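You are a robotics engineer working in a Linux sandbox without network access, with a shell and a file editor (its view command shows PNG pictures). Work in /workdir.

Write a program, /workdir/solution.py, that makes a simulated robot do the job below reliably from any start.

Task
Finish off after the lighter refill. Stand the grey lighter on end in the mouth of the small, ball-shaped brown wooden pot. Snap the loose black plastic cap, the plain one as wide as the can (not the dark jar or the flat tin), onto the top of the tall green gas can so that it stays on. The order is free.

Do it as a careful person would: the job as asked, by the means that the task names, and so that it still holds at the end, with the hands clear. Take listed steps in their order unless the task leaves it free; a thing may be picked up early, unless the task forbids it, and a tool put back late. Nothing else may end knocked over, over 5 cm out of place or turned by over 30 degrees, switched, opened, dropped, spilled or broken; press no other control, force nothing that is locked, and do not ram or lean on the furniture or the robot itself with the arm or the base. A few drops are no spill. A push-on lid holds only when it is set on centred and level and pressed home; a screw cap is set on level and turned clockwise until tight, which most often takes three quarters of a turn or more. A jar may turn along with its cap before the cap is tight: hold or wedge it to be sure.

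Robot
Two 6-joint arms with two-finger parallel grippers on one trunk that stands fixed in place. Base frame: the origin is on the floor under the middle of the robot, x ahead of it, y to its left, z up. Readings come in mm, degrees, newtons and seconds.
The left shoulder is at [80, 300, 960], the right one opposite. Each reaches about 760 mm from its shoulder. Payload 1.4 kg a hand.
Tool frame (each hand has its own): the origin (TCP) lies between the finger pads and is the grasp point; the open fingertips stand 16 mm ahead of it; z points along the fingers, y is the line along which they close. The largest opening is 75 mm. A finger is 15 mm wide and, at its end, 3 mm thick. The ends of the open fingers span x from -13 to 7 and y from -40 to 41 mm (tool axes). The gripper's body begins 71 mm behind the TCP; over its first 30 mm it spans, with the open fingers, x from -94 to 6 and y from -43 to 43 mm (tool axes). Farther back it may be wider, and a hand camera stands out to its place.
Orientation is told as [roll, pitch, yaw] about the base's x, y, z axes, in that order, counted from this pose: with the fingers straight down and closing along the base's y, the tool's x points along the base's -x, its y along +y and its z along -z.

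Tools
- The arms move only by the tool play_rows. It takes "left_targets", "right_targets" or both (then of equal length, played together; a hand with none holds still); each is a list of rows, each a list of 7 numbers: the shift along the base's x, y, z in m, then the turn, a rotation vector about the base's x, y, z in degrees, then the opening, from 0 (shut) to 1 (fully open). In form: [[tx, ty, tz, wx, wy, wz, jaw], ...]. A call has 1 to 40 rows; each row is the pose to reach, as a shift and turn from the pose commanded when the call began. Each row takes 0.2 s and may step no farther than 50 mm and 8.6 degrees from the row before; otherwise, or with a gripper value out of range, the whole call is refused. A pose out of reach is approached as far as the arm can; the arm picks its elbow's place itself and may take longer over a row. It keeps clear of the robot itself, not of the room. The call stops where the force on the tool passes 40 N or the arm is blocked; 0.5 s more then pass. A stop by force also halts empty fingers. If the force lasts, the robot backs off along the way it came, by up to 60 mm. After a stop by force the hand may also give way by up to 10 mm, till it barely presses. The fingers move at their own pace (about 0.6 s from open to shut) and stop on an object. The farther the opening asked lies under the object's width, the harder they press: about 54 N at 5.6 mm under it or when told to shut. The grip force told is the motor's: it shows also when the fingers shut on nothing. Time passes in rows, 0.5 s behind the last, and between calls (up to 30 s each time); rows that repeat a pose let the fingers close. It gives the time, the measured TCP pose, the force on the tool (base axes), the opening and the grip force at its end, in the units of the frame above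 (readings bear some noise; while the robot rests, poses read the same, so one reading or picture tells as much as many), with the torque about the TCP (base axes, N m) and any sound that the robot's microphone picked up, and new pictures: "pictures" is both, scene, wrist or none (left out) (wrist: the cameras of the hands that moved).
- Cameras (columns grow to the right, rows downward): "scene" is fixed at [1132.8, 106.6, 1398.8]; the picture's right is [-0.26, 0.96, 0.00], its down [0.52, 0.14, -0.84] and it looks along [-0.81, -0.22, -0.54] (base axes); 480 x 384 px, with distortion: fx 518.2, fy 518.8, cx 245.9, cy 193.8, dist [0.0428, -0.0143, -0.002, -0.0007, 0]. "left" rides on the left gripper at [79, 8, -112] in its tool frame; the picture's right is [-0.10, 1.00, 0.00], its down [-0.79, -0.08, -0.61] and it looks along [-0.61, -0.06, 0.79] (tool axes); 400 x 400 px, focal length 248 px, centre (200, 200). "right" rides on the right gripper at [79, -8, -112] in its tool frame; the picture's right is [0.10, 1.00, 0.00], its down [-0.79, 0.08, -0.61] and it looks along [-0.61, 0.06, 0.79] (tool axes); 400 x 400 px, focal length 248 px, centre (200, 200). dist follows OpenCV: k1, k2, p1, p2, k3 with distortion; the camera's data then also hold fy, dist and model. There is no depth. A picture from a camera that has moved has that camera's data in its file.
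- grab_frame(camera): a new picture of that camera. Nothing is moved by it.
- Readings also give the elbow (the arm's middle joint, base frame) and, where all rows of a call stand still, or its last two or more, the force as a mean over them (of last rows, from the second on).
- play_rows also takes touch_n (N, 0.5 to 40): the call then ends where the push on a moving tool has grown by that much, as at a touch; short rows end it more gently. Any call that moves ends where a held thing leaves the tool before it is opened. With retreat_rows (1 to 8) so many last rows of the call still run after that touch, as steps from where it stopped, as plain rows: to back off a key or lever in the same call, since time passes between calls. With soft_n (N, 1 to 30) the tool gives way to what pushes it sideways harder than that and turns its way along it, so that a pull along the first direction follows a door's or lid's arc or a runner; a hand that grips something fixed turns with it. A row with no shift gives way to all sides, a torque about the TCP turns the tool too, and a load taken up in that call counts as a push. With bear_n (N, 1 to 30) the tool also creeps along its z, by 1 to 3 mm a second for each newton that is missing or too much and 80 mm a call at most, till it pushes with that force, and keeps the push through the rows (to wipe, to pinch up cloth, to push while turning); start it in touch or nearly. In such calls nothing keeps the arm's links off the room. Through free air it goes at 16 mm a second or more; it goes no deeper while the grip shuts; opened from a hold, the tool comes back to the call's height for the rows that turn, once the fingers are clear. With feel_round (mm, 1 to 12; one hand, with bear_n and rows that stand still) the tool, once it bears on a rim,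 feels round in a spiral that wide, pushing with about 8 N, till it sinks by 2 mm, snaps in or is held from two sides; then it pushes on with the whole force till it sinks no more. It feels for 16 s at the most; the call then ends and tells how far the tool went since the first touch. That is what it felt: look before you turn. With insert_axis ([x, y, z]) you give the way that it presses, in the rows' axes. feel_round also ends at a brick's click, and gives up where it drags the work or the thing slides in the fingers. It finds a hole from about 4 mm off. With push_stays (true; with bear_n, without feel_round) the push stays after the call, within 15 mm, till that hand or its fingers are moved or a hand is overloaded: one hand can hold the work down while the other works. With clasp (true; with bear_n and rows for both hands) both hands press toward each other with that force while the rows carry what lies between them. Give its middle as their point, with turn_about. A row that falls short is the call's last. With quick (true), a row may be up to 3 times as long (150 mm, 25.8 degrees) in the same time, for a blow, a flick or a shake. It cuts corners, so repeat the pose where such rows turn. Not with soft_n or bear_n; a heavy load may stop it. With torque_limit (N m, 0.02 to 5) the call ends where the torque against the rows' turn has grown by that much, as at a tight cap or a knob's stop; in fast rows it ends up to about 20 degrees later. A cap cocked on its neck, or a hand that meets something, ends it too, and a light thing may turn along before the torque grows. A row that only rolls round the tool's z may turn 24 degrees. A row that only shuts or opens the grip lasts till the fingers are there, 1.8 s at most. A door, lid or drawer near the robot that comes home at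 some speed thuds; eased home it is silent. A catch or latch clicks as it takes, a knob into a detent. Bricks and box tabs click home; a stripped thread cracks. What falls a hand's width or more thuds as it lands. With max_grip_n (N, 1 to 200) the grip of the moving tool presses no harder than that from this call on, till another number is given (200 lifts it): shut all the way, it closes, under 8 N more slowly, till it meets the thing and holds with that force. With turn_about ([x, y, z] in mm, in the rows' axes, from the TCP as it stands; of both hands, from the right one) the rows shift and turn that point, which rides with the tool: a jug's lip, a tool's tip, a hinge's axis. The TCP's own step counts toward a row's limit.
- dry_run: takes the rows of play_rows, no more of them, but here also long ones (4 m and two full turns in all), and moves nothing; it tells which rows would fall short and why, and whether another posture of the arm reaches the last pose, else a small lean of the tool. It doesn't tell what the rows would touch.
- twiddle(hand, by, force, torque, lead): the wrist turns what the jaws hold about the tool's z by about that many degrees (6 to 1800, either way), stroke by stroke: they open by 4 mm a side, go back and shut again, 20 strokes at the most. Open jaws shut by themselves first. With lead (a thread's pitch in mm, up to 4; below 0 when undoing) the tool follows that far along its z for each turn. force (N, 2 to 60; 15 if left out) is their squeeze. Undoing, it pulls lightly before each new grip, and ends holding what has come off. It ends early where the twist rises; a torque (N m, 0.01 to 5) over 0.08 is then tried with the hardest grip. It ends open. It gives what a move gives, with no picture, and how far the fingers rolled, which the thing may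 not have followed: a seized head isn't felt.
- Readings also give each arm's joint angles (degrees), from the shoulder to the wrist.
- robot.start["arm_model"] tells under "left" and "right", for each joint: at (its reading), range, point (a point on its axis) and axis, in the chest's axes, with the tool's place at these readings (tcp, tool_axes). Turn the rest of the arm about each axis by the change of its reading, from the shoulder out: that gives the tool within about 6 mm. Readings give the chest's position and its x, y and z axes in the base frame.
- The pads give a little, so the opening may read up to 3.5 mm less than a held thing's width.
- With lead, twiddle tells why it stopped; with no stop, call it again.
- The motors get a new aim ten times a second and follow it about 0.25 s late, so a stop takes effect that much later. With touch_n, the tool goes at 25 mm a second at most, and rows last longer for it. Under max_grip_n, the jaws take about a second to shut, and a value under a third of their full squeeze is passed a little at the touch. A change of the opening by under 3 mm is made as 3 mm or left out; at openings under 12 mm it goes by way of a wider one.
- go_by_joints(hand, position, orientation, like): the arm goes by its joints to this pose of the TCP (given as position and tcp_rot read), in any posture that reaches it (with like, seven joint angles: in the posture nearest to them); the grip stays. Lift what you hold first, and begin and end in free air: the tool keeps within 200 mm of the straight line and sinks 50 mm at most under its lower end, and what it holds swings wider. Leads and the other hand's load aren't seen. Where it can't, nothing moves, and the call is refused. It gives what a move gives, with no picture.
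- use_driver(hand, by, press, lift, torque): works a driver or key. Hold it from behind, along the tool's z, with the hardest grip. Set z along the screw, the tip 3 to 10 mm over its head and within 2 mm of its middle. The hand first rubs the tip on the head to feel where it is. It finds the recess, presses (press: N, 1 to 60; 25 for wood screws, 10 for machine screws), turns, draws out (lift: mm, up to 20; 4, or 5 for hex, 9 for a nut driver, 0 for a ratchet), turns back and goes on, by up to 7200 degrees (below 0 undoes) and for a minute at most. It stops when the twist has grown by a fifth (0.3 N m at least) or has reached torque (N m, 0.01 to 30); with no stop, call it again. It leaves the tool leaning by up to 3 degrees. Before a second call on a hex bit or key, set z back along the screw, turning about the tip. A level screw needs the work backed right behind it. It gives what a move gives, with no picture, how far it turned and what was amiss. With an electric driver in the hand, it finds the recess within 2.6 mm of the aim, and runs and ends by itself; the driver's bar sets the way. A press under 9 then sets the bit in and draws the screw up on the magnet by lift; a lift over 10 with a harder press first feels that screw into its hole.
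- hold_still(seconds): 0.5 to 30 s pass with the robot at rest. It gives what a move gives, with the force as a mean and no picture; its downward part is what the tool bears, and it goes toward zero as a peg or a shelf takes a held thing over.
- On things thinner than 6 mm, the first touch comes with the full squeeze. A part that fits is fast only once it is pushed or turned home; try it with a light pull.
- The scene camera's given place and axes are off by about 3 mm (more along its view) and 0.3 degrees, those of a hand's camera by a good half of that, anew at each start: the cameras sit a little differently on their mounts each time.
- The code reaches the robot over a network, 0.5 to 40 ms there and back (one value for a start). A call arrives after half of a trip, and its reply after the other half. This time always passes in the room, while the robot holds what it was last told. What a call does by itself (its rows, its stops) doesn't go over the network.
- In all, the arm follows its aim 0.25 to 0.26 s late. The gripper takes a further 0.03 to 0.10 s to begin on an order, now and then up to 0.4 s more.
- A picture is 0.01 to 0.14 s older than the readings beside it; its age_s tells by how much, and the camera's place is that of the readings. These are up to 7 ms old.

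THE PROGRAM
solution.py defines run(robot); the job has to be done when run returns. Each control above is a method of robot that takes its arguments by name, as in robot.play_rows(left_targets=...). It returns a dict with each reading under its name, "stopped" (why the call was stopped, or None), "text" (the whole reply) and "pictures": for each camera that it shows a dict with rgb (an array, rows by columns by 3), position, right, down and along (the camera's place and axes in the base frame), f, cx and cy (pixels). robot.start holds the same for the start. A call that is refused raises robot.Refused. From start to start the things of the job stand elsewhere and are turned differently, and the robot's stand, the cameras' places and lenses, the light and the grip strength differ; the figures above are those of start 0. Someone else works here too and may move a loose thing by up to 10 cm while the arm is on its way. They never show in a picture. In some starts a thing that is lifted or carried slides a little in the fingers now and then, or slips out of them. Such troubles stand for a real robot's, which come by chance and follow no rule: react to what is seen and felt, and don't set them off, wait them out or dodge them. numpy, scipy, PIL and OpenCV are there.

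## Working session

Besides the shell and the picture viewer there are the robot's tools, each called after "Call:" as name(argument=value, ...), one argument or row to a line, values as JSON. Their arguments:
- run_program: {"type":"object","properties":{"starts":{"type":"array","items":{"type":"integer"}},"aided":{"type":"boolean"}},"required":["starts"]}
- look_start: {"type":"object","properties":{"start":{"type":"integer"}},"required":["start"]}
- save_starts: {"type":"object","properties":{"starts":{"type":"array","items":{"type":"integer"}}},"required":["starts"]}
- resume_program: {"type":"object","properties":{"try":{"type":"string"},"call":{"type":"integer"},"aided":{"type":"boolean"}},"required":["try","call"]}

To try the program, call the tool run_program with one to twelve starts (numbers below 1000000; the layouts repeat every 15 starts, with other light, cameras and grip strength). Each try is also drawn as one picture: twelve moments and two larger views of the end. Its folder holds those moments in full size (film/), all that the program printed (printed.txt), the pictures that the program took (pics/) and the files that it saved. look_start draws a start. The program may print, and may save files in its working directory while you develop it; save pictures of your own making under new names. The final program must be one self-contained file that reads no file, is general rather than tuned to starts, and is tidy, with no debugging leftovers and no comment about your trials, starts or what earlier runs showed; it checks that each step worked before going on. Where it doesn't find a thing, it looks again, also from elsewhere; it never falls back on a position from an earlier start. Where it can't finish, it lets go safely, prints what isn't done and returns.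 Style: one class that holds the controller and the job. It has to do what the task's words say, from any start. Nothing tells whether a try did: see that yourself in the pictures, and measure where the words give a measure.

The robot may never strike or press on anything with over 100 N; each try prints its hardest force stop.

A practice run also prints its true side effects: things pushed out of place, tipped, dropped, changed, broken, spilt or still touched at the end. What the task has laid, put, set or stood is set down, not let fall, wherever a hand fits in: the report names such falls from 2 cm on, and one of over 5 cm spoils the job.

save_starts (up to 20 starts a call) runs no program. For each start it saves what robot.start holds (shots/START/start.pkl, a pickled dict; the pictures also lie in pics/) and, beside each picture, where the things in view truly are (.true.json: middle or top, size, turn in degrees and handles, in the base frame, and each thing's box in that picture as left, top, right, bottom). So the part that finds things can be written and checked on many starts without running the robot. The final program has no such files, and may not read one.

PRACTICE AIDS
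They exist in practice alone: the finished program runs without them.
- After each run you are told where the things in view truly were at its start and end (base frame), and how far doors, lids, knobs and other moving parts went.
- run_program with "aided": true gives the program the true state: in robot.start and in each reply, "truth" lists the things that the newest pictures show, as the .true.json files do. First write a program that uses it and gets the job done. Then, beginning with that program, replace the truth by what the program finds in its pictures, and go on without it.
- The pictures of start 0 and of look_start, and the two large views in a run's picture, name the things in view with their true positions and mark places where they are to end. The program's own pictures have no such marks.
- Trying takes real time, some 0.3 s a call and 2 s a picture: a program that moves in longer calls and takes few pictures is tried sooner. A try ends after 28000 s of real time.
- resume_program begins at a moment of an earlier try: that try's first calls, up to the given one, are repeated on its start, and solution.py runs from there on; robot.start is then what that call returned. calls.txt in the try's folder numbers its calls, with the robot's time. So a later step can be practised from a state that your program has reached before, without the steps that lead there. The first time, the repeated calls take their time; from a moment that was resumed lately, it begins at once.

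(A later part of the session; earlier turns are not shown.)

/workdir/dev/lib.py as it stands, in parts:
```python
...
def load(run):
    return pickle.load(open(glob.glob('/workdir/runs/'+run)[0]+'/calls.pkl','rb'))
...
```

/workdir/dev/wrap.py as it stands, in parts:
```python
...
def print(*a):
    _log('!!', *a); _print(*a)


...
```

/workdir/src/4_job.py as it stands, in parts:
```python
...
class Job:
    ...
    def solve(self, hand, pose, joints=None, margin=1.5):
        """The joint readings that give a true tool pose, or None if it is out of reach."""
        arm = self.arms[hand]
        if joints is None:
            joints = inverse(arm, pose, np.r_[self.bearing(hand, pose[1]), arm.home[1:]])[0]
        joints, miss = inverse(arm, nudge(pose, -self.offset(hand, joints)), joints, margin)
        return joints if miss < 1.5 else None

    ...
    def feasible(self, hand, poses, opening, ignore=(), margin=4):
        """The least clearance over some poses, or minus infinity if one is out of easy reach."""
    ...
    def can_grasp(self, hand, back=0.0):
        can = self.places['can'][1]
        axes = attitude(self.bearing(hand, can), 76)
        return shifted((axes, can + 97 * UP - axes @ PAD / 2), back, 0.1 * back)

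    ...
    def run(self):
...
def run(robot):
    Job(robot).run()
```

```bash
cd /workdir; cat src/1_head.py src/3_arm.py; cat dev/wrap.py; sed -n 100,175p runs/059_start982438/log.txt | cut -c1-220
```

```text
"""Stand the lighter in the wooden pot and snap the cap onto the gas can.

Things are found by fitting the outlines of their known shapes to the pictures. Every fit also
corrects an estimate of how far each hand truly is from its readings, so that the last look before
a grasp or a placing gives the thing's place relative to the fingers. Units: mm, degrees, newtons.
"""
import contextlib
import itertools
from types import SimpleNamespace

import cv2
import numpy as np
from scipy.linalg import block_diag
from scipy.spatial.transform import Rotation

TABLE = 760.0
TABLE_AREA = np.array([[400.0, -460.0], [840.0, 300.0]])
LAMP = np.array([385.0, 340.0])  # the desk lamp stands beyond this corner
UP = np.array([0.0, 0.0, 1.0])
DOWNWARD = np.diag([-1.0, 1.0, -1.0])
HANDS = ('left', 'right')



# Kinematics

JOINTS = [0, 1, 3, 4, 5, 6]
STIFFNESS = np.array([80.0, 80.0, 80.0, 10.0, 10.0, 10.0])
PLAY = np.array([0.3, 0.75, 0.45, 0.4, 0.3, 0.15])
EASY_RANGE = np.array([[-180, -180, 27, -81, -180, -117], [180, 180, 180, 81, 180, 117]])
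CAMERA_RADIUS, REACH = 18, 705
STRIDE = np.array([2.4, 2.6, 3.2, 5.0, 5.0, 6.0])
PAD, TIP = np.array([3.0, 0.0, 12.0]), np.array([5.0, 0.0, 16.0])
LENS, SIGHT = np.array([79.0, 0.0, -112.0]), np.array([-0.31, 0.0, 0.95])


def other(hand):
    return HANDS[hand == HANDS[0]]


def make_arm(start, hand):
    model, chest = start['arm_model'][hand], np.array(start['chest position'])
    axes, ranges = np.array(model['axis'])[JOINTS], np.array(model['range'])[JOINTS].T
    return SimpleNamespace(
        home=np.array(model['at'])[JOINTS], range=ranges, limits=np.clip(ranges, *EASY_RANGE),
        points=np.array(model['point'])[JOINTS] + chest, axes=axes / np.linalg.norm(axes, axis=1, keepdims=True),
        tool=(Rotation.from_matrix(np.array(model['tool_axes']).T).as_matrix(), np.array(model['tcp']) + chest))


def forward(arm, joints):
    """The tool's pose, its twist for each degree of each joint, and where the joints lie."""
    pose, points, axes = (np.eye(3), np.zeros(3)), [], []
    for point, axis, swing in zip(arm.points, arm.axes, turn(arm.axes * (joints - arm.home)[:, None])):
        points.append(pose[0] @ point + pose[1])
        axes.append(pose[0] @ axis)
        pose = compose(pose, (swing, point - swing @ point))
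    pose = compose(pose, arm.tool)
    return pose, np.c_[axes, np.radians(np.cross(axes, pose[1] - np.array(points)))].T, points


def inverse(arm, pose, joints, margin=1.5, mm_per_degree=3.0):
    """The joint angles nearest the given ones for a pose, and by how much they miss it."""
    scale = np.repeat([mm_per_degree, 1.0], 3)
    for _ in range(40):
        reached, jacobian, _ = forward(arm, joints)
        miss, jacobian = twist_between(reached, pose) * scale, jacobian * scale[:, None]
        step = np.linalg.solve(jacobian.T @ jacobian + 0.02 * np.eye(6), jacobian.T @ miss)
        moved = np.clip(joints + step / max(1, abs(step).max() / 20), arm.limits[0] + margin, arm.limits[1] - margin)
        if abs(moved - joints).max() < 0.003:
            break
        joints = moved
    return joints, np.linalg.norm(miss)


def bent(arm, joints, point, force):
    """The angles to aim at so that the soft joints, held at these, push a point of the tool upwards with a force."""
    pose, jacobian, _ = forward(arm, joints)
    levers = np.degrees(jacobian[5] + np.radians(np.cross(jacobian[:3].T, pose[0] @ point))[:, 2]) / 1000
    return joints + np.degrees(levers * force / STIFFNESS)


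def hand_balls(hand, opening):
    """Balls (x, y, z, radius) in the tool frame that cover the fingers, the gripper, the wrist and the camera."""
    w, lens = opening / 2, 7.5 if hand == 'left' else -7.5
    chains = [[(-44, 0, -110, 36), (-44, 0, -230, 38)],
              [(6, 0, -110, 12), (79, lens, -112, 12), (79, lens, -112, CAMERA_RADIUS)]]
    for side in (-1, 1):
        chains += [np.array(chain) * [1, side, 1, 1] for chain in (
            [(5, w + 1, 15, 1.5), (-3, w + 1, 15, 1.5), (-42, w + 4, -27, 4), (-88, w + 8, -50, 7), (-88, 37, -76, 6),
             (-88, 37, -95, 6), (0, 37, -95, 6)],
            [(5, w + 1, 15, 1.5), (1, w + 6, -30, 6), (2, w + 11, -64, 11), (-88, w + 8, -58, 9)])]
    return np.concatenate([np.linspace(a, b, 7) for chain in chains for a, b in zip(chain, chain[1:])])


def clearance(balls, middle, radius, top):
    """The least distance from the balls to an upright cylinder."""
    side, above = np.hypot(*(balls[:, :2] - middle[:2]).T) - radius, balls[:, 2] - top
    distance = np.hypot(np.maximum(side, 0), np.maximum(above, 0)) + np.minimum(np.maximum(side, above), 0)
    return (distance - balls[:, 3]).min()


def between(start, end, mm, degrees):
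    """Poses along the straight way from one pose to another, no farther apart than given."""
    twist = twist_between(start, end)
    count = int(max(np.linalg.norm(twist[:3]) / degrees, np.linalg.norm(twist[3:]) / mm)) + 1
    return [nudge(start, twist * (i + 1) / count) for i in range(count)]


def sweep(stops, pace=1.0):
    """Joint angles in small strides from the first stop through the others."""
    return [joints for start, end in zip(stops, stops[1:])
            for joints in np.linspace(start, end, int(abs((end - start) / STRIDE).max() / pace) + 2)[1:]]


def shifted(pose, back=0.0, up=0.0):
    """A tool pose drawn back against its heading and raised."""
    return pose[0], pose[1] - back * along(heading(pose[0][:, 1]) - 90) + up * UP


def pinch(point, yaw, pitch, lean=0.0):
    """The tool pose with the pads over the point and the lowest corner of the fingertips at its height."""
    axes = attitude(yaw, pitch, lean)
    offset = axes @ PAD
    offset[2] = min((axes @ corner)[2] for corner in ((6, 0, 16), (-4, 0, 16)))
    return axes, point - offset


def standing(point, height=0.0):
    return np.eye(3), np.array([point[0], point[1], TABLE + 0.4 + height])


def lying(point, yaw, radius):
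    return turn([0, 0, yaw]) @ turn([0, 90, 0]), np.array([point[0], point[1], TABLE + 0.4 + radius])


def on_axis(pose, distance):
    return pose[1] + distance * pose[0][:, 2]



# ---- dev wrapper
import pickle as _pk, time as _time, traceback as _tb
_NAMES = {'can': 'butane can', 'cap': 'can cap', 'pot': 'small wooden pot', 'lighter': 'pocket lighter', 'torch': 'pocket torch'}
_LOG = []
def _log(*a):
    _LOG.append(' '.join(str(x) for x in a))
def _r(v, n=1):
    return np.round(np.array(v, float), n).tolist()


class _Rob:
    def __init__(s, robot):
        s.r, s.start, s.Refused, s.calls, s.truth, s.t = robot, robot.start, robot.Refused, [], {}, 0
        s.note(robot.start)
    def note(s, o):
        for t in o.get('truth') or []:
            s.truth[t['name']] = t
        s.t = o.get('t', s.t)
    def __getattr__(s, name):
        def call(**k):
            o = getattr(s.r, name)(**k)
            s.calls.append((name, k, o)); s.note(o)
            if name != 'grab_frame':
                h = 'left' if 'left_targets' in k else 'right'
                rows = k.get(h + '_targets') or []
                _log(f'#{len(s.calls)} t={s.t} {name} {h} n={len(rows)}', {a: b for a, b in k.items() if 'targets' not in a} or '', o[h + '_position'], o[h + '_tcp_rot'], 'w', o[h + '_grip_width'], 'F', o[h + '_force'], o['stopped'] or '', o.get('heard') or '')
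            return o
        return call


class Dev(Job):
    def __init__(s, robot):
        s.shots = []; s.moves = []
        super().__init__(robot)
    def look(s, camera):
        s._ov = []
        s.shots.append([len(s.robot.calls) + 1, camera, None, s._ov])
        v = super().look(camera)
        s.shots[-1][2] = np.clip(np.square(v.image) - 8, 0, 255).astype(np.uint8)
        return v
    def draw(s, view, name, fit, ok):
        if hasattr(fit, 'pose'):
            s._ov.append((name, ok, fit.merit, [project(view, p)[0] for _, p, _ in outline(view, view.shapes[name], fit.pose)]))
    def tr(s, name):
        t = s.robot.truth.get(_NAMES[name])
        return t
    def say(s, how, view, name, ok):
        fit = _LAST[0]
        msg = f'   [{len(s.robot.calls)} {view.hand or "scene"}] {how} {name} {"ok" if ok else "NO"} merit {fit.merit:.2f}'
        if hasattr(fit, 'pose'):
            msg += f' m {fit.match:.2f} sh {fit.shown:.2f} sur {fit.surprise:.1f} tw {_r(fit.twist[3:])}'
        if name in s.places:
            p = s.places[name]
            c = on_axis(p, BULK[name][1] / 2)
            msg += f' at {_r(c)}'
            if name == 'lighter': msg += f' hd {heading(p[0][:, 2]):.1f}'
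            t = s.tr(name)
            if t and 'centre' in t:
                msg += f' err {_r((c - t["centre"])[:2])} true {t["centre"]} tilt {t.get("tilt")}'
                if name == 'lighter': msg += f' {t["yaw"] + 90}'
        if how == 'search' or name == s.focus or s.focus is None and (ok or fit.shown > 0.15) and name != "torch": _log(msg)
    def track(s, view, name):
        ok = super().track(view, name); s.say('track', view, name, ok); s._ov.append((name, ok) + _LAST[1]); return ok
    def search(s, view, name, *a, **k):
        ok = super().search(view, name, *a, **k); s.say('search', view, name, ok); s._ov.append((name, ok) + _LAST[1]); return ok
    def drive(s, paths, **k):
        j0 = {h: s.joints(h) for h in paths}
        try:
            return super().drive(paths, **k)
        finally:
            for hand, path in paths.items():
                arm = s.arms[hand]
                _LOG[-1] += f' | miss {_r(twist_between(forward(arm, path[-1])[0], forward(arm, s.joints(hand))[0])[3:])}'
                s.moves.append((hand, j0[hand], path[-1], s.joints(hand), len(path), k))
    def check_cap(s, hand):
        _log('== check_cap')
        try:
            return super().check_cap(hand)
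        finally:
            _log(f'   ONCAN {s.capped} merit {_LAST[0].merit:.2f}')
    focus = None
    def watch(s, hand, name, *a, **k):
        s.focus = name
        try:
            return super().watch(hand, name, *a, **k)
        finally:
            s.focus = None
    def check_grip(s, view):
        arm = s.arms[view.hand]; name = arm.load; seat = arm.seat
        try:
            return super().check_grip(view)
        finally:
            fit = _LAST[0]; s._ov.append((name, fit.merit > .45) + _LAST[1])
            _log(f'   [{len(s.robot.calls)}] grip {name} merit {fit.merit:.2f}', f'steady {_PREV[0].merit:.2f}', f'tw {_r(fit.twist)}' if hasattr(fit, 'pose') else '', 'SLID' if arm.seat is not seat else '', 'foot', _r(arm.grip[1]), 'pitch', _r(np.degrees(np.arctan2(-arm.grip[0][0, 2], -arm.grip[0][2, 2]))), s.trs(name, compose(s.tool(view.hand), arm.grip)))
    def trs(s, name, p):
        t = s.tr(name)
        return f'err {_r(on_axis(p, BULK[name][1] / 2) - t["centre"])} true {t["centre"]} tilt {t["tilt"]}' if t else ''


def _trace(name):
    def f(s, *a, **k):
        _log('==', name, [x for x in a if isinstance(x, str)])
        return getattr(Job, name)(s, *a, **k)
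    setattr(Dev, name, f)
for _n in 'find take release fetch_cap seat_cap press_cap tap fetch_lighter seek_spots set_down let_go check_lighter lay_lighter stand_lighter settle overlook recover review'.split():
    if hasattr(Job, _n): _trace(_n)

_LAST = [None, None]; _PREV = [None]
_locate = locate
def locate(view, name, *a, **k):
    _PREV[0] = _LAST[0]
    fit = _LAST[0] = _locate(view, name, *a, **k)
    _LAST[1] = (fit.merit, [project(view, p)[0] for _, p, _ in outline(view, view.shapes[name], fit.pose)] if hasattr(fit, 'pose') else [])
    return fit

_print = print
def print(*a):
    _log('!!', *a); _print(*a)


def run(robot):
    rob = _Rob(robot); job = Dev(rob); t0 = _time.process_time()
    try:
        job.run()
        job.observe('scene')
    except Exception:
        print(_tb.format_exc())
    finally:
        _print('t', rob.t, 'calls', len(rob.calls), 'pics', len(job.shots), 'cpu', round(_time.process_time() - t0))
        open('log.txt', 'w').write('\n'.join(_LOG) + '\n')
        _pk.dump(dict(start=robot.start, calls=rob.calls, moves=job.moves), open('calls.pkl', 'wb'))
        _pk.dump(job.shots, open('shots.pkl', 'wb'))
   [60 left] track cap ok merit 1.00 m 1.00 sh 1.00 sur 0.6 tw [8.0, -4.8, 12.9] at [642.3, -2.4, 778.5]
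   [60 left] track pot ok merit 0.96 m 0.96 sh 0.62 sur 1.0 tw [3.3, 2.9, -1.9] at [627.0, -231.2, 785.0]
   [60 left] track can ok merit 0.93 m 0.93 sh 0.80 sur 1.8 tw [2.7, -2.6, -0.8] at [541.2, 160.9, 869.0]
== take ['left', 'cap']
#61 t=114.5 play_rows left n=28  [612.7, 9.2, 864.1] [-1.5, -45.1, -26.4] w 74.9 F [-6.5, 3.3, 0.1]   | miss [-1.8, -2.7, -0.4]
   [62 left] track cap ok merit 0.99 m 0.99 sh 1.00 sur 1.2 tw [0.4, 1.5, 4.9] at [642.2, -3.7, 778.5]
#63 t=116.5 play_rows left n=7  [636.4, 2.7, 835.9] [-1.0, -46.1, -26.4] w 74.9 F [-8.3, 4.2, -0.3]   | miss [1.2, 0.4, 2.1]
   [64 left] track cap ok merit 0.99 m 0.99 sh 1.00 sur 1.5 tw [1.0, 2.6, 0.7] at [642.0, -3.9, 778.5]
#65 t=118.6 play_rows left n=7  [645.9, 1.8, 793.1] [-1.2, -45.8, -26.1] w 74.9 F [-13.4, 6.8, 2.0]   | miss [0.5, -0.1, -0.1]
== settle ['left']
   [66 left] track cap ok merit 0.98 m 0.98 sh 1.00 sur 0.5 tw [0.0, -0.0, 0.3] at [641.9, -4.1, 778.5]
#67 t=121.8 play_rows left n=3 {'max_grip_n': 8} [648.1, 1.8, 792.0] [-1.2, -46.1, -26.2] w 47.6 F [-13.2, 5.9, 1.4]   | miss [2.9, 0.6, -0.3]
#68 t=123.1 play_rows left n=4  [647.9, 2.0, 815.6] [-1.1, -45.6, -26.3] w 48.0 F [-0.6, -1.5, -1.9]   | miss [-0.3, 0.1, -6.5]
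   [69] grip cap merit 0.99 steady 0.99 tw [0.3, 0.1, -0.2, -1.0, 0.3, 0.5]  foot [14.9, 0.3, 21.4] pitch 44.5 
== seat_cap ['left']
== find ['can']
#70 t=130.0 play_rows left n=31  [548.2, 164.1, 1027.2] [-1.1, -47.0, -14.9] w 48.0 F [4.3, -1.9, 2.0]   | miss [2.9, 1.2, 8.4]
   [71] grip cap merit 0.99 steady 0.99 tw [0.3, 0.3, -0.2, -1.1, 0.1, 0.5]  foot [14.8, 0.2, 21.4] pitch 44.6 
   [71 left] track can ok merit 0.84 m 0.84 sh 0.45 sur 0.6 tw [1.3, 1.5, 0.8] at [541.0, 160.6, 869.0]
#72 t=132.7 play_rows left n=7  [545.0, 164.0, 999.9] [-0.4, -46.2, -15.8] w 52.6 F [-3.2, 0.9, -0.6]   | miss [-0.4, -0.1, -2.3]
   [73] grip cap merit 0.93 steady 0.93 tw [0.3, 0.3, -0.2, -0.5, 0.2, -0.2]  foot [15.0, 0.2, 21.2] pitch 44.4 
   [73 left] track can ok merit 0.84 m 0.84 sh 0.49 sur 0.7 tw [0.6, -1.5, -0.6] at [541.0, 160.5, 869.0]
#74 t=134.2 play_rows left n=3  [546.3, 160.4, 989.9] [-0.4, -46.2, -16.0] w 53.0 F [-0.4, 1.2, 2.6]   | miss [-0.0, -1.8, 0.7]
== settle ['left']
   [75] grip cap merit 0.67 steady 0.67 tw [0.5, -3.9, -0.4, 0.4, 0.0, 0.9]  foot [15.3, 0.1, 21.3] pitch 44.2 
   [75 left] track can ok merit 0.85 m 0.85 sh 0.48 sur 0.9 tw [0.1, -1.2, -0.8] at [541.0, 160.4, 869.0]
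#76 t=135.7 play_rows left n=3  [545.9, 161.9, 979.3] [-1.2, -46.1, -14.8] w 53.0 F [0.2, -1.2, 2.0]   | miss [0.0, 1.2, 0.0]
== settle ['left']
   [77] grip cap merit 0.92 steady 0.91 tw [0.2, 0.0, -0.2, -0.5, 0.1, -0.0]  foot [15.2, 0.2, 21.2] pitch 44.3 
   [77 left] track can ok merit 0.92 m 0.92 sh 0.47 sur 0.9 tw [0.5, 1.2, -0.5] at [541.0, 160.4, 869.0]
#78 t=137.0 play_rows left n=3  [549.6, 160.3, 972.9] [-0.9, -46.8, -15.1] w 53.0 F [1.1, 0.6, 2.2]   | miss [2.5, -2.3, 0.7]
   [79] grip cap merit 0.78 steady 0.36 tw [-0.0, 3.5, -0.1, 2.9, -0.1, 2.5] SLID foot [18.5, -0.1, 23.8] pitch 47.7 
== release ['left']
#80 t=138.5 play_rows left n=3 {'max_grip_n': 200} [549.6, 160.6, 972.5] [-0.9, -46.7, -15.0] w 74.9 F [0.2, 0.1, 2.5]   | miss [0.3, 0.8, -0.9]
#81 t=140.4 play_rows left n=7  [497.0, 176.8, 996.4] [-0.7, -46.8, -15.0] w 74.9 F [4.5, -1.3, 0.8]   | miss [-0.1, 1.0, -0.7]
== check_cap
   [82 left] track can ok merit 0.91 m 0.91 sh 0.70 sur 1.2 tw [-2.0, 1.3, -0.5] at [541.2, 160.4, 869.0]
   ONCAN True merit 0.86
== press_cap []
== find ['can']
#83 t=145.3 play_rows left n=17  [517.1, 170.5, 1018.3] [-0.9, -28.5, -15.3] w 74.9 F [-3.8, 2.1, -2.4]   | miss [-1.1, -0.1, -3.5]
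== check_cap
   [84 left] track can ok merit 0.88 m 0.88 sh 0.85 sur 0.5 tw [-0.1, -0.5, -0.5] at [541.3, 160.3, 869.0]
   ONCAN True merit 0.76
#85 t=147.4 play_rows left n=3 {'max_grip_n': 200} [516.6, 170.8, 1017.3] [-0.9, -28.1, -15.3] w 0.0 F [-4.7, 1.2, -2.4]   | miss [-0.4, 0.7, -1.8]
#86 t=150.1 play_rows left n=11  [545.6, 160.8, 1012.0] [-0.6, -28.8, -15.7] w 0.0 F [-6.2, 1.2, -2.7]   | miss [-1.8, -0.7, -2.2]
   [87 left] track can ok merit 0.84 m 0.84 sh 0.69 sur 0.7 tw [-1.1, -1.1, 1.0] at [541.5, 160.0, 869.0]
#88 t=152.2 play_rows left n=6  [547.7, 160.6, 1000.9] [-0.9, -28.5, -15.5] w 0.0 F [6.4, -2.2, 2.3]   | miss [0.6, 0.4, -0.5]
== settle ['left']
   [89 left] track can ok merit 0.84 m 0.84 sh 0.70 sur 1.0 tw [-0.0, 1.3, 1.7] at [541.6, 160.0, 869.0]
== tap ['left']
#90 t=155.4 play_rows left n=11 {'quick': True} [548.1, 160.2, 1013.9] [-1.3, -29.0, -15.2] w 0.0 F [-4.8, 1.5, -2.3]  snap | miss [-0.1, -0.7, 1.0]
#91 t=158.3 play_rows left n=12  [519.7, 170.8, 1023.0] [-0.9, -28.7, -15.1] w 0.0 F [4.6, -1.8, 3.9]   | miss [1.3, 0.3, 0.3]
#92 t=160.7 play_rows left n=3 {'max_grip_n': 200} [519.5, 169.7, 1022.5] [-0.9, -28.6, -15.2] w 74.9 F [-0.3, -0.3, 0.3]   | miss [-0.4, -0.2, -0.6]
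== check_cap
   [93 left] track can ok merit 0.83 m 0.83 sh 0.82 sur 0.7 tw [1.3, 0.1, -2.3] at [541.7, 160.0, 869.0]
   ONCAN True merit 0.69
#94 t=165.2 play_rows left n=18  [347.6, 261.1, 964.4] [-0.4, -8.7, 0.8] w 74.9 F [4.3, -1.1, -0.4]   | miss [-3.5, 1.5, 2.2]
   [95 scene] track can ok merit 0.85 m 0.85 sh 1.00 sur 0.4 tw [3.6, 1.1, 4.4] at [541.7, 160.0, 869.0]
   [95 scene] track pot ok merit 0.73 m 0.78 sh 1.00 sur 0.2 tw [0.0, -0.2, -0.0] at [627.8, -231.1, 785.0]
```

```bash
cd /workdir; ls dev; cat dev/mock.py | head -120; cat > dev/why.py <<'E'
import sys, pickle, numpy as np, importlib.util
src = ''.join(open(f'/workdir/keep/src_059/{n}.py').read() for n in ('1_head','2_vision','3_arm','4_job'))
ns = {}; exec(src, ns)
d = pickle.load(open(sys.argv[1] + '/calls.pkl', 'rb'))
class R:
    Refused = type('Refused', (Exception,), {})
    start = d['start']; i = 0
    def __getattr__(s, name):
        def call(**k):
            n, kk, o = d['calls'][s.i]; s.i += 1
            assert n == name, (n, name, s.i)
            return o
        return call
class J(ns['Job']):
    def tap(s, hand):
        h = ns['other'](hand)
        print('can', s.places['can'][1], 'sighted', s.arms[h].sighted, {k: v[1].round() for k, v in s.places.items()})
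        print('state', s.state[12:18].round(1), s.arms[h].limits.round(1))
        for back in (0, 55, 110):
            g = s.can_grasp(h, back)
            for m in (4, 3, 2, 1.5):
                j = s.solve(h, g, margin=m)
                print(back, m, None if j is None else j.round(1), s.feasible(h, [g], 75, ('can',), m))
        sys.exit()
J(R()).run()
E
OMP_NUM_THREADS=1 python3 dev/why.py runs/059_start982438
```

```text
a1.py
ba.py
base.py
br.py
cal1.pkl
cal1.py
cal2.py
cal2_0.5.pkl
cal2_1.pkl
cal3.py
col.py
crop.py
e1.py
e2.py
e3.py
e4.py
e5.py
e50.py
e51.py
e52.py
e53.py
e6.py
e7.py
e8.py
e9.py
ed.py
fault.py
fr.py
fv.py
gp.py
gs.py
jl.py
kin.py
lc.py
lg.pkl
lg.py
lg2.pkl
lg2.py
lg3.pkl
lg3.py
lg3b.py
lg4.py
lg5.pkl
lg5.py
lg6.py
lg7.py
lib.py
lift.py
ls1.py
ls2.py
ls3.out
ls3.py
ls4.out
ls4.py
ls5.py
ls6.out
ls6.py
ls7.py
ls8.py
ls9.py
ls_a.pkl
lsr_new1.pkl
lsr_new2.pkl
lsr_old.pkl
m1.py
mk1.py
mk2.py
mkf.py
mkg.py
mkh.py
mkh2.py
mkt.py
mkx.py
mkx2.py
mock.py
mont.py
nz.py
oc.py
oc2.pkl
oc2.py
oc3.py
ov.py
pnp.py
px.py
q.py
q1.py
q2.py
q3.py
q4.py
q5.py
q6.py
r1.py
r2.py
rp.py
sc.py
scc.py
scv.py
se.py
sh.py
sheet.py
sm.py
sq.py
st.py
sw.py
t1.py
t2.py
t3.py
t4.py
tp.py
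tt.py
vis0.py
vis1.py
wrap.py
"""kinematic mock: planning test with faked vision. mock.py n seed [move]"""
from lib import *
import json,time,traceback,lib
LAY=[]
for s in range(15):
    T={}
    for f in glob.glob(f'/workdir/shots/{s}/pics/*scene*.true.json'):
        d=json.load(open(f)); d=d if isinstance(d,list) else next(v for v in d.values() if isinstance(v,list))
        T.update({t['name']:t for t in d})
    LAY.append((np.array(T['butane can']['centre'][:2],float),np.array(T['small wooden pot']['centre'][:2],float)))
class Rob:
    Refused=KeyError
    def __init__(s,lay,rng,move):
        s.start=pickle.load(open(f'/workdir/shots/{lay}/start.pkl','rb')); s.rd=dict(s.start); s.rng=rng
        s.arms={h:make_arm(s.start,h) for h in HANDS}; s.q={h:a.home.copy() for h,a in s.arms.items()}
        for a in s.arms.values(): a.limits=a.range
        s.cmd={h:forward(a,a.home)[0] for h,a in s.arms.items()}
        C=Job(s).covariance; s.off={h:rng.multivariate_normal(np.zeros(6),C[:6,:6]*.8) for h in HANDS}
        can,pot=LAY[lay]; s.edge=can[0]-69; s.held={}; s.rows=0; s.calls=0; s.snap=False; s.worst=(99,'')
        s.T={'can':standing(can),'pot':standing(pot),'cap':standing(can+[101,-163]),'torch':standing(can+[166,-96]),'lighter':lying(can+[-61,-71.5],5,LIGHTER_HALF)}
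        s.note=''
        if move:
            name=move if move in s.T else rng.choice(['can','cap','pot','lighter'])
            for _ in range(200):
                d=rng.uniform(50,100)*along(rng.uniform(0,360)); p=(turn([0,0,rng.normal()*25])@s.T[name][0],s.T[name][1]+d); c=on_axis(p,BULK[name][1]/2)
                if min(c[0],p[1][0])>s.edge+30 and all(np.hypot(*(c-on_axis(q,BULK[n][1]/2))[:2])>68 for n,q in s.T.items() if n!=name): break
            s.T[name]=p; s.note=f'{name}->{c[:2].round()}'
        s.update()
    def true(s,h): return forward(s.arms[h],s.q[h]+s.off[h])[0]
    def update(s):
        for h in HANDS:
            p=forward(s.arms[h],s.q[h])[0]; s.rd[h+'_position']=p[1]; s.rd[h+'_tcp_rot']=Rotation.from_matrix(p[0]@DOWNWARD).as_euler('xyz',degrees=True); s.rd[h+'_joint angles']=np.insert(s.q[h],2,0)
            if h in s.held: s.T[s.held[h][0]]=compose(s.true(h),s.held[h][1])
        s.rd['stopped']=None
    def hold_still(s,**k): return dict(s.rd)
    def play_rows(s,max_grip_n=None,quick=False,**k):
        if len(k)==2:
            assert len(k['left_targets'])==len(k['right_targets']),'unequal rows'; s.two=True
            for a,b in k.items(): o=s.play_rows(max_grip_n,quick,**{a:b})
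            return o
        (key,rows),=k.items(); h=key[:-8]; o=s.cmd[h]; s.calls+=1; s.rd['heard']=None
        assert len(rows)<=40,'too many rows'
        for r in rows:
            p=nudge(o,np.r_[r[3:6],np.array(r[:3])*1000]); t=twist_between(s.cmd[h],p); assert np.linalg.norm(t[:3])<8.6*(1+2*quick) and np.linalg.norm(t[3:])<50*(1+2*quick)
            s.cmd[h]=p; q=inverse(s.arms[h],p,s.q[h],0)[0]; s.rows+=1
            s.q[h]=np.clip(s.q[h],q-PLAY,q+PLAY); s.update(); w=r[6]*75; tp=s.true(h)
            if h in s.held and w>GRIP_WIDTH[s.held[h][0]][0]:
                n=s.held.pop(h)[0]; P=s.T[n]
                if n=='cap' and P[1][2]>900: s.T[n]=standing(s.T['can'][1],CAP_SEAT); assert np.hypot(*(P[1]-s.T[n][1])[:2])<8
                elif abs(P[0][2,2])<.5: s.T[n]=lying(P[1],heading(P[0][:,2]),LIGHTER_HALF if n=='lighter' else CAP_RADIUS)
            elif h not in s.held and w==0:
                for n in ('cap','lighter'):
                    l=compose(invert(s.T[n]),(tp[0],tp[0]@PAD+tp[1]))[1]
                    if np.hypot(*l[:2])<14 and 0<l[2]<BULK[n][1]-3 and max_grip_n and max_grip_n<100: s.held[h]=(n,compose(invert(tp),s.T[n]))
                tip=tp[0]@[5,0,16]+tp[1]
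                if quick: s.snap=True; s.rd['heard']='snap'
            if w==0 and h not in s.held and tp[1][2]<880 and np.hypot(*(tp[1]-s.T['can'][1])[:2])<20: w=52
            s.rd[h+'_grip_width']=w=({'cap':49,'lighter':23}[s.held[h][0]] if h in s.held else w)
            B=hand_balls(h,w); B[:,:3]=B[:,:3]@tp[0].T+tp[1]
            for n in ('can','torch','pot'):
                c=clearance(B,s.T[n][1],BULK[n][0],TABLE+BULK[n][1]-(13 if n=='can' else 0))
                if not(n=='can' and s.T['cap'][1][2]>900): s.worst=min(s.worst,(round(c),n))
        return dict(s.rd)
class M(Job):
    def look(s,camera):
        if camera=='scene': return SimpleNamespace(shapes={},hand=None,told=(np.eye(3),np.array([1133,107,1399.])))
        a=s.arms[camera]
        if a.load: a.grip=a.seat=s.robot.held[camera][1]
        return SimpleNamespace(shapes={},hand=camera,in_tool=(np.eye(3),LENS))
    def fake(s,view,name,prior):
        P=s.robot.T[name]
        if view.hand:
            l=compose(invert(s.robot.true(view.hand)),P); d=on_axis(l,BULK[name][1]/2)-LENS
            if d@SIGHT/np.linalg.norm(d)<.72 or np.linalg.norm(d)>520: return None
            P=compose(s.tool(view.hand),l)
        if name!='lighter': P=(turn([0,0,heading(prior.pose[0][:,0])-heading(P[0][:,0])])@P[0],P[1]) if abs(P[0][2,2])>.7 else P
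        t=twist_between(prior.pose,P); Rr=spread(3,3,3 if name=='lighter' else 100,1,1,1) if view.hand else spread(3,3,100,4,4,4)
        K=prior.covariance@np.linalg.inv(prior.covariance+Rr); 
        return SimpleNamespace(prior=prior,twist=K@t,covariance=prior.covariance-K@prior.covariance,surprise=np.sqrt(t@np.linalg.solve(prior.covariance+Rr,t)))
    def match(s,view,name): return SimpleNamespace(merit=1 if name=="cap" else 0,shown=1)
    def track(s,view,name):
        s.aim_camera(view); f=s.fake(view,name,s.expectation(view,name,s.places[name]))
        if f and f.surprise<6: s.learn(name,f); return True
        return False
    def search(s,view,name,*a,**k):
        s.aim_camera(view); f=s.fake(view,name,s.expectation(view,name,s.robot.T[name],anew=True))
        if f and s.holder(name) is None: s.learn(name,f); return True
        return False
def bare(view,xs,ys):
    R=CUR[0]; X,Y=np.meshgrid(xs,ys,indexing='ij'); y0=R.T['torch'][1][1]-17
    return np.minimum.reduce([X-R.edge,y0-140-Y,Y-y0+440,np.hypot(X-R.T['pot'][1][0],Y-R.T['pot'][1][1])-42]).clip(0)
CUR=[None]; lib.bare_table=bare; lib.mouth_light=lambda *a:1; lib.shoulder_hidden=lambda *a:CUR[0].T["cap"][1][2]>900
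def one(a):
    i,seed,move=a; out=[]; lib.print=lambda *a:a[0]=='MOUTH' or out.append(' '.join(map(str,a)))
    R=CUR[0]=Rob(i%15,np.random.default_rng(i+1000*seed),move); j=M(R); t=time.process_time()
    try: j.run()
    except Exception: out.append(traceback.format_exc()[-500:])
    e=R.T['lighter'][1]-R.T['pot'][1]; ok=R.snap and np.hypot(*e[:2])<6 and R.T['lighter'][0][2,2]>.98
    if not ok or out or not hasattr(R,'two') or R.worst[0]<1 or seed==0: return f'{i} {"ok" if ok else "FAIL"} {R.note} {"" if hasattr(R,"two") else "ONEHAND"} can {R.T["can"][1][:2].round()} pot {R.T["pot"][1][:2].round()} rows {R.rows} calls {R.calls} cpu {time.process_time()-t:.0f} {R.worst} {out[:3]}'
if __name__=='__main__':
    from multiprocessing import Pool
    n,seed=int(sys.argv[1]),int(sys.argv[2]); move=sys.argv[3] if len(sys.argv)>3 else None
    print('\n'.join(filter(None,Pool(2).map(one,[(i,seed,move) for i in range(n)],1))))
can [541.59272965 159.99262441 760.4       ] sighted True {'can': array([542., 160., 760.]), 'pot': array([ 628., -231.,  760.]), 'torch': array([446., 173., 760.])}
state [ 0.1  1.2 -1.8  5.2  2.  -3.6] [[-148.   -88.    28.8  -86.2    2.  -113.4]
 [ 173.   118.   175.    75.8  178.   118. ]]
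0 4 [ 43.7  53.9  86.9 -41.7  88.1   3.9] 4.0984078960265435
0 3 [ 43.7  53.9  86.9 -41.7  88.1   3.9] 4.0984078960265435
0 2 [ 43.7  53.9  86.9 -41.7  88.1   3.9] 4.0984078960265435
0 1.5 [ 43.7  53.9  86.9 -41.7  88.1   3.9] 4.0984078960265435
55 4 [ 43.7  44.  105.8 -50.6  88.2   3.9] 19.062296656025815
55 3 [ 43.7  44.  105.8 -50.6  88.2   3.9] 19.062296656025815
55 2 [ 43.7  44.  105.8 -50.6  88.2   3.9] 19.062296656025815
55 1.5 [ 43.7  44.  105.8 -50.6  88.2   3.9] 19.062296656025815
110 4 [ 43.7  35.2 121.9 -57.9  88.2   3.9] 39.628650440369334
110 3 [ 43.7  35.2 121.9 -57.9  88.2   3.9] 39.628650440369334
110 2 [ 43.7  35.2 121.9 -57.9  88.2   3.9] 39.628650440369334
110 1.5 [ 43.7  35.2 121.9 -57.9  88.2   3.9] 39.628650440369334
```

```bash
cd /workdir; grep -H torch runs/059_*/log.txt | cut -c1-200; cat runs/059_start982438/*.txt | grep -i -E "torch" | head -5; ls runs/059_start982438 runs/059_start982438/pics | head -30
```

```text
runs/059_start755590/log.txt:   [1 scene] search torch ok merit 0.86 m 0.86 sh 1.00 sur 0.2 tw [1.9, 4.0, 3.8] at [666.4, 66.3, 818.4]
runs/059_start770795/log.txt:   [1 scene] search torch ok merit 0.85 m 0.85 sh 1.00 sur 0.4 tw [-0.0, -14.2, 8.3] at [666.4, -3.2, 818.4]
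runs/059_start783469/log.txt:   [1 scene] search torch ok merit 0.89 m 0.89 sh 1.00 sur 0.5 tw [3.2, 18.9, 0.7] at [669.0, 2.8, 818.4]
runs/059_start805107/log.txt:   [1 scene] search torch ok merit 0.99 m 0.99 sh 1.00 sur 1.3 tw [-30.8, -18.3, 36.3] at [670.2, 12.6, 818.4]
runs/059_start862920/log.txt:   [1 scene] search torch ok merit 0.84 m 0.84 sh 1.00 sur 0.2 tw [-2.3, -10.9, 0.4] at [706.9, -1.0, 818.4]
runs/059_start909872/log.txt:   [1 scene] search torch ok merit 1.00 m 1.00 sh 1.00 sur 1.6 tw [5.5, -10.3, 34.1] at [664.2, -33.3, 818.4]
runs/059_start979214/log.txt:   [1 scene] search torch ok merit 0.95 m 0.95 sh 1.00 sur 1.4 tw [4.7, -4.3, 27.9] at [665.9, -30.3, 818.4]
runs/059_start982438/log.txt:   [1 scene] search torch ok merit 0.85 m 0.85 sh 1.00 sur 0.8 tw [-1.1, -0.8, 14.1] at [450.0, 173.4, 818.4]
   [1 scene] search torch ok merit 0.85 m 0.85 sh 1.00 sur 0.8 tw [-1.1, -0.8, 14.1] at [450.0, 173.4, 818.4]
runs/059_start982438:
calls.pkl
calls.txt
film
film.png
log.txt
pics
printed.txt
shots.pkl
solution.py

runs/059_start982438/pics:
000_left.json
000_left.png
000_right.json
000_right.png
000_scene.json
000_scene.png
001_scene.json
001_scene.png
004_right.json
004_right.png
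007_right.json
007_right.png
011_right.json
011_right.png
013_right.json
013_right.png
015_right.json
015_right.png
```

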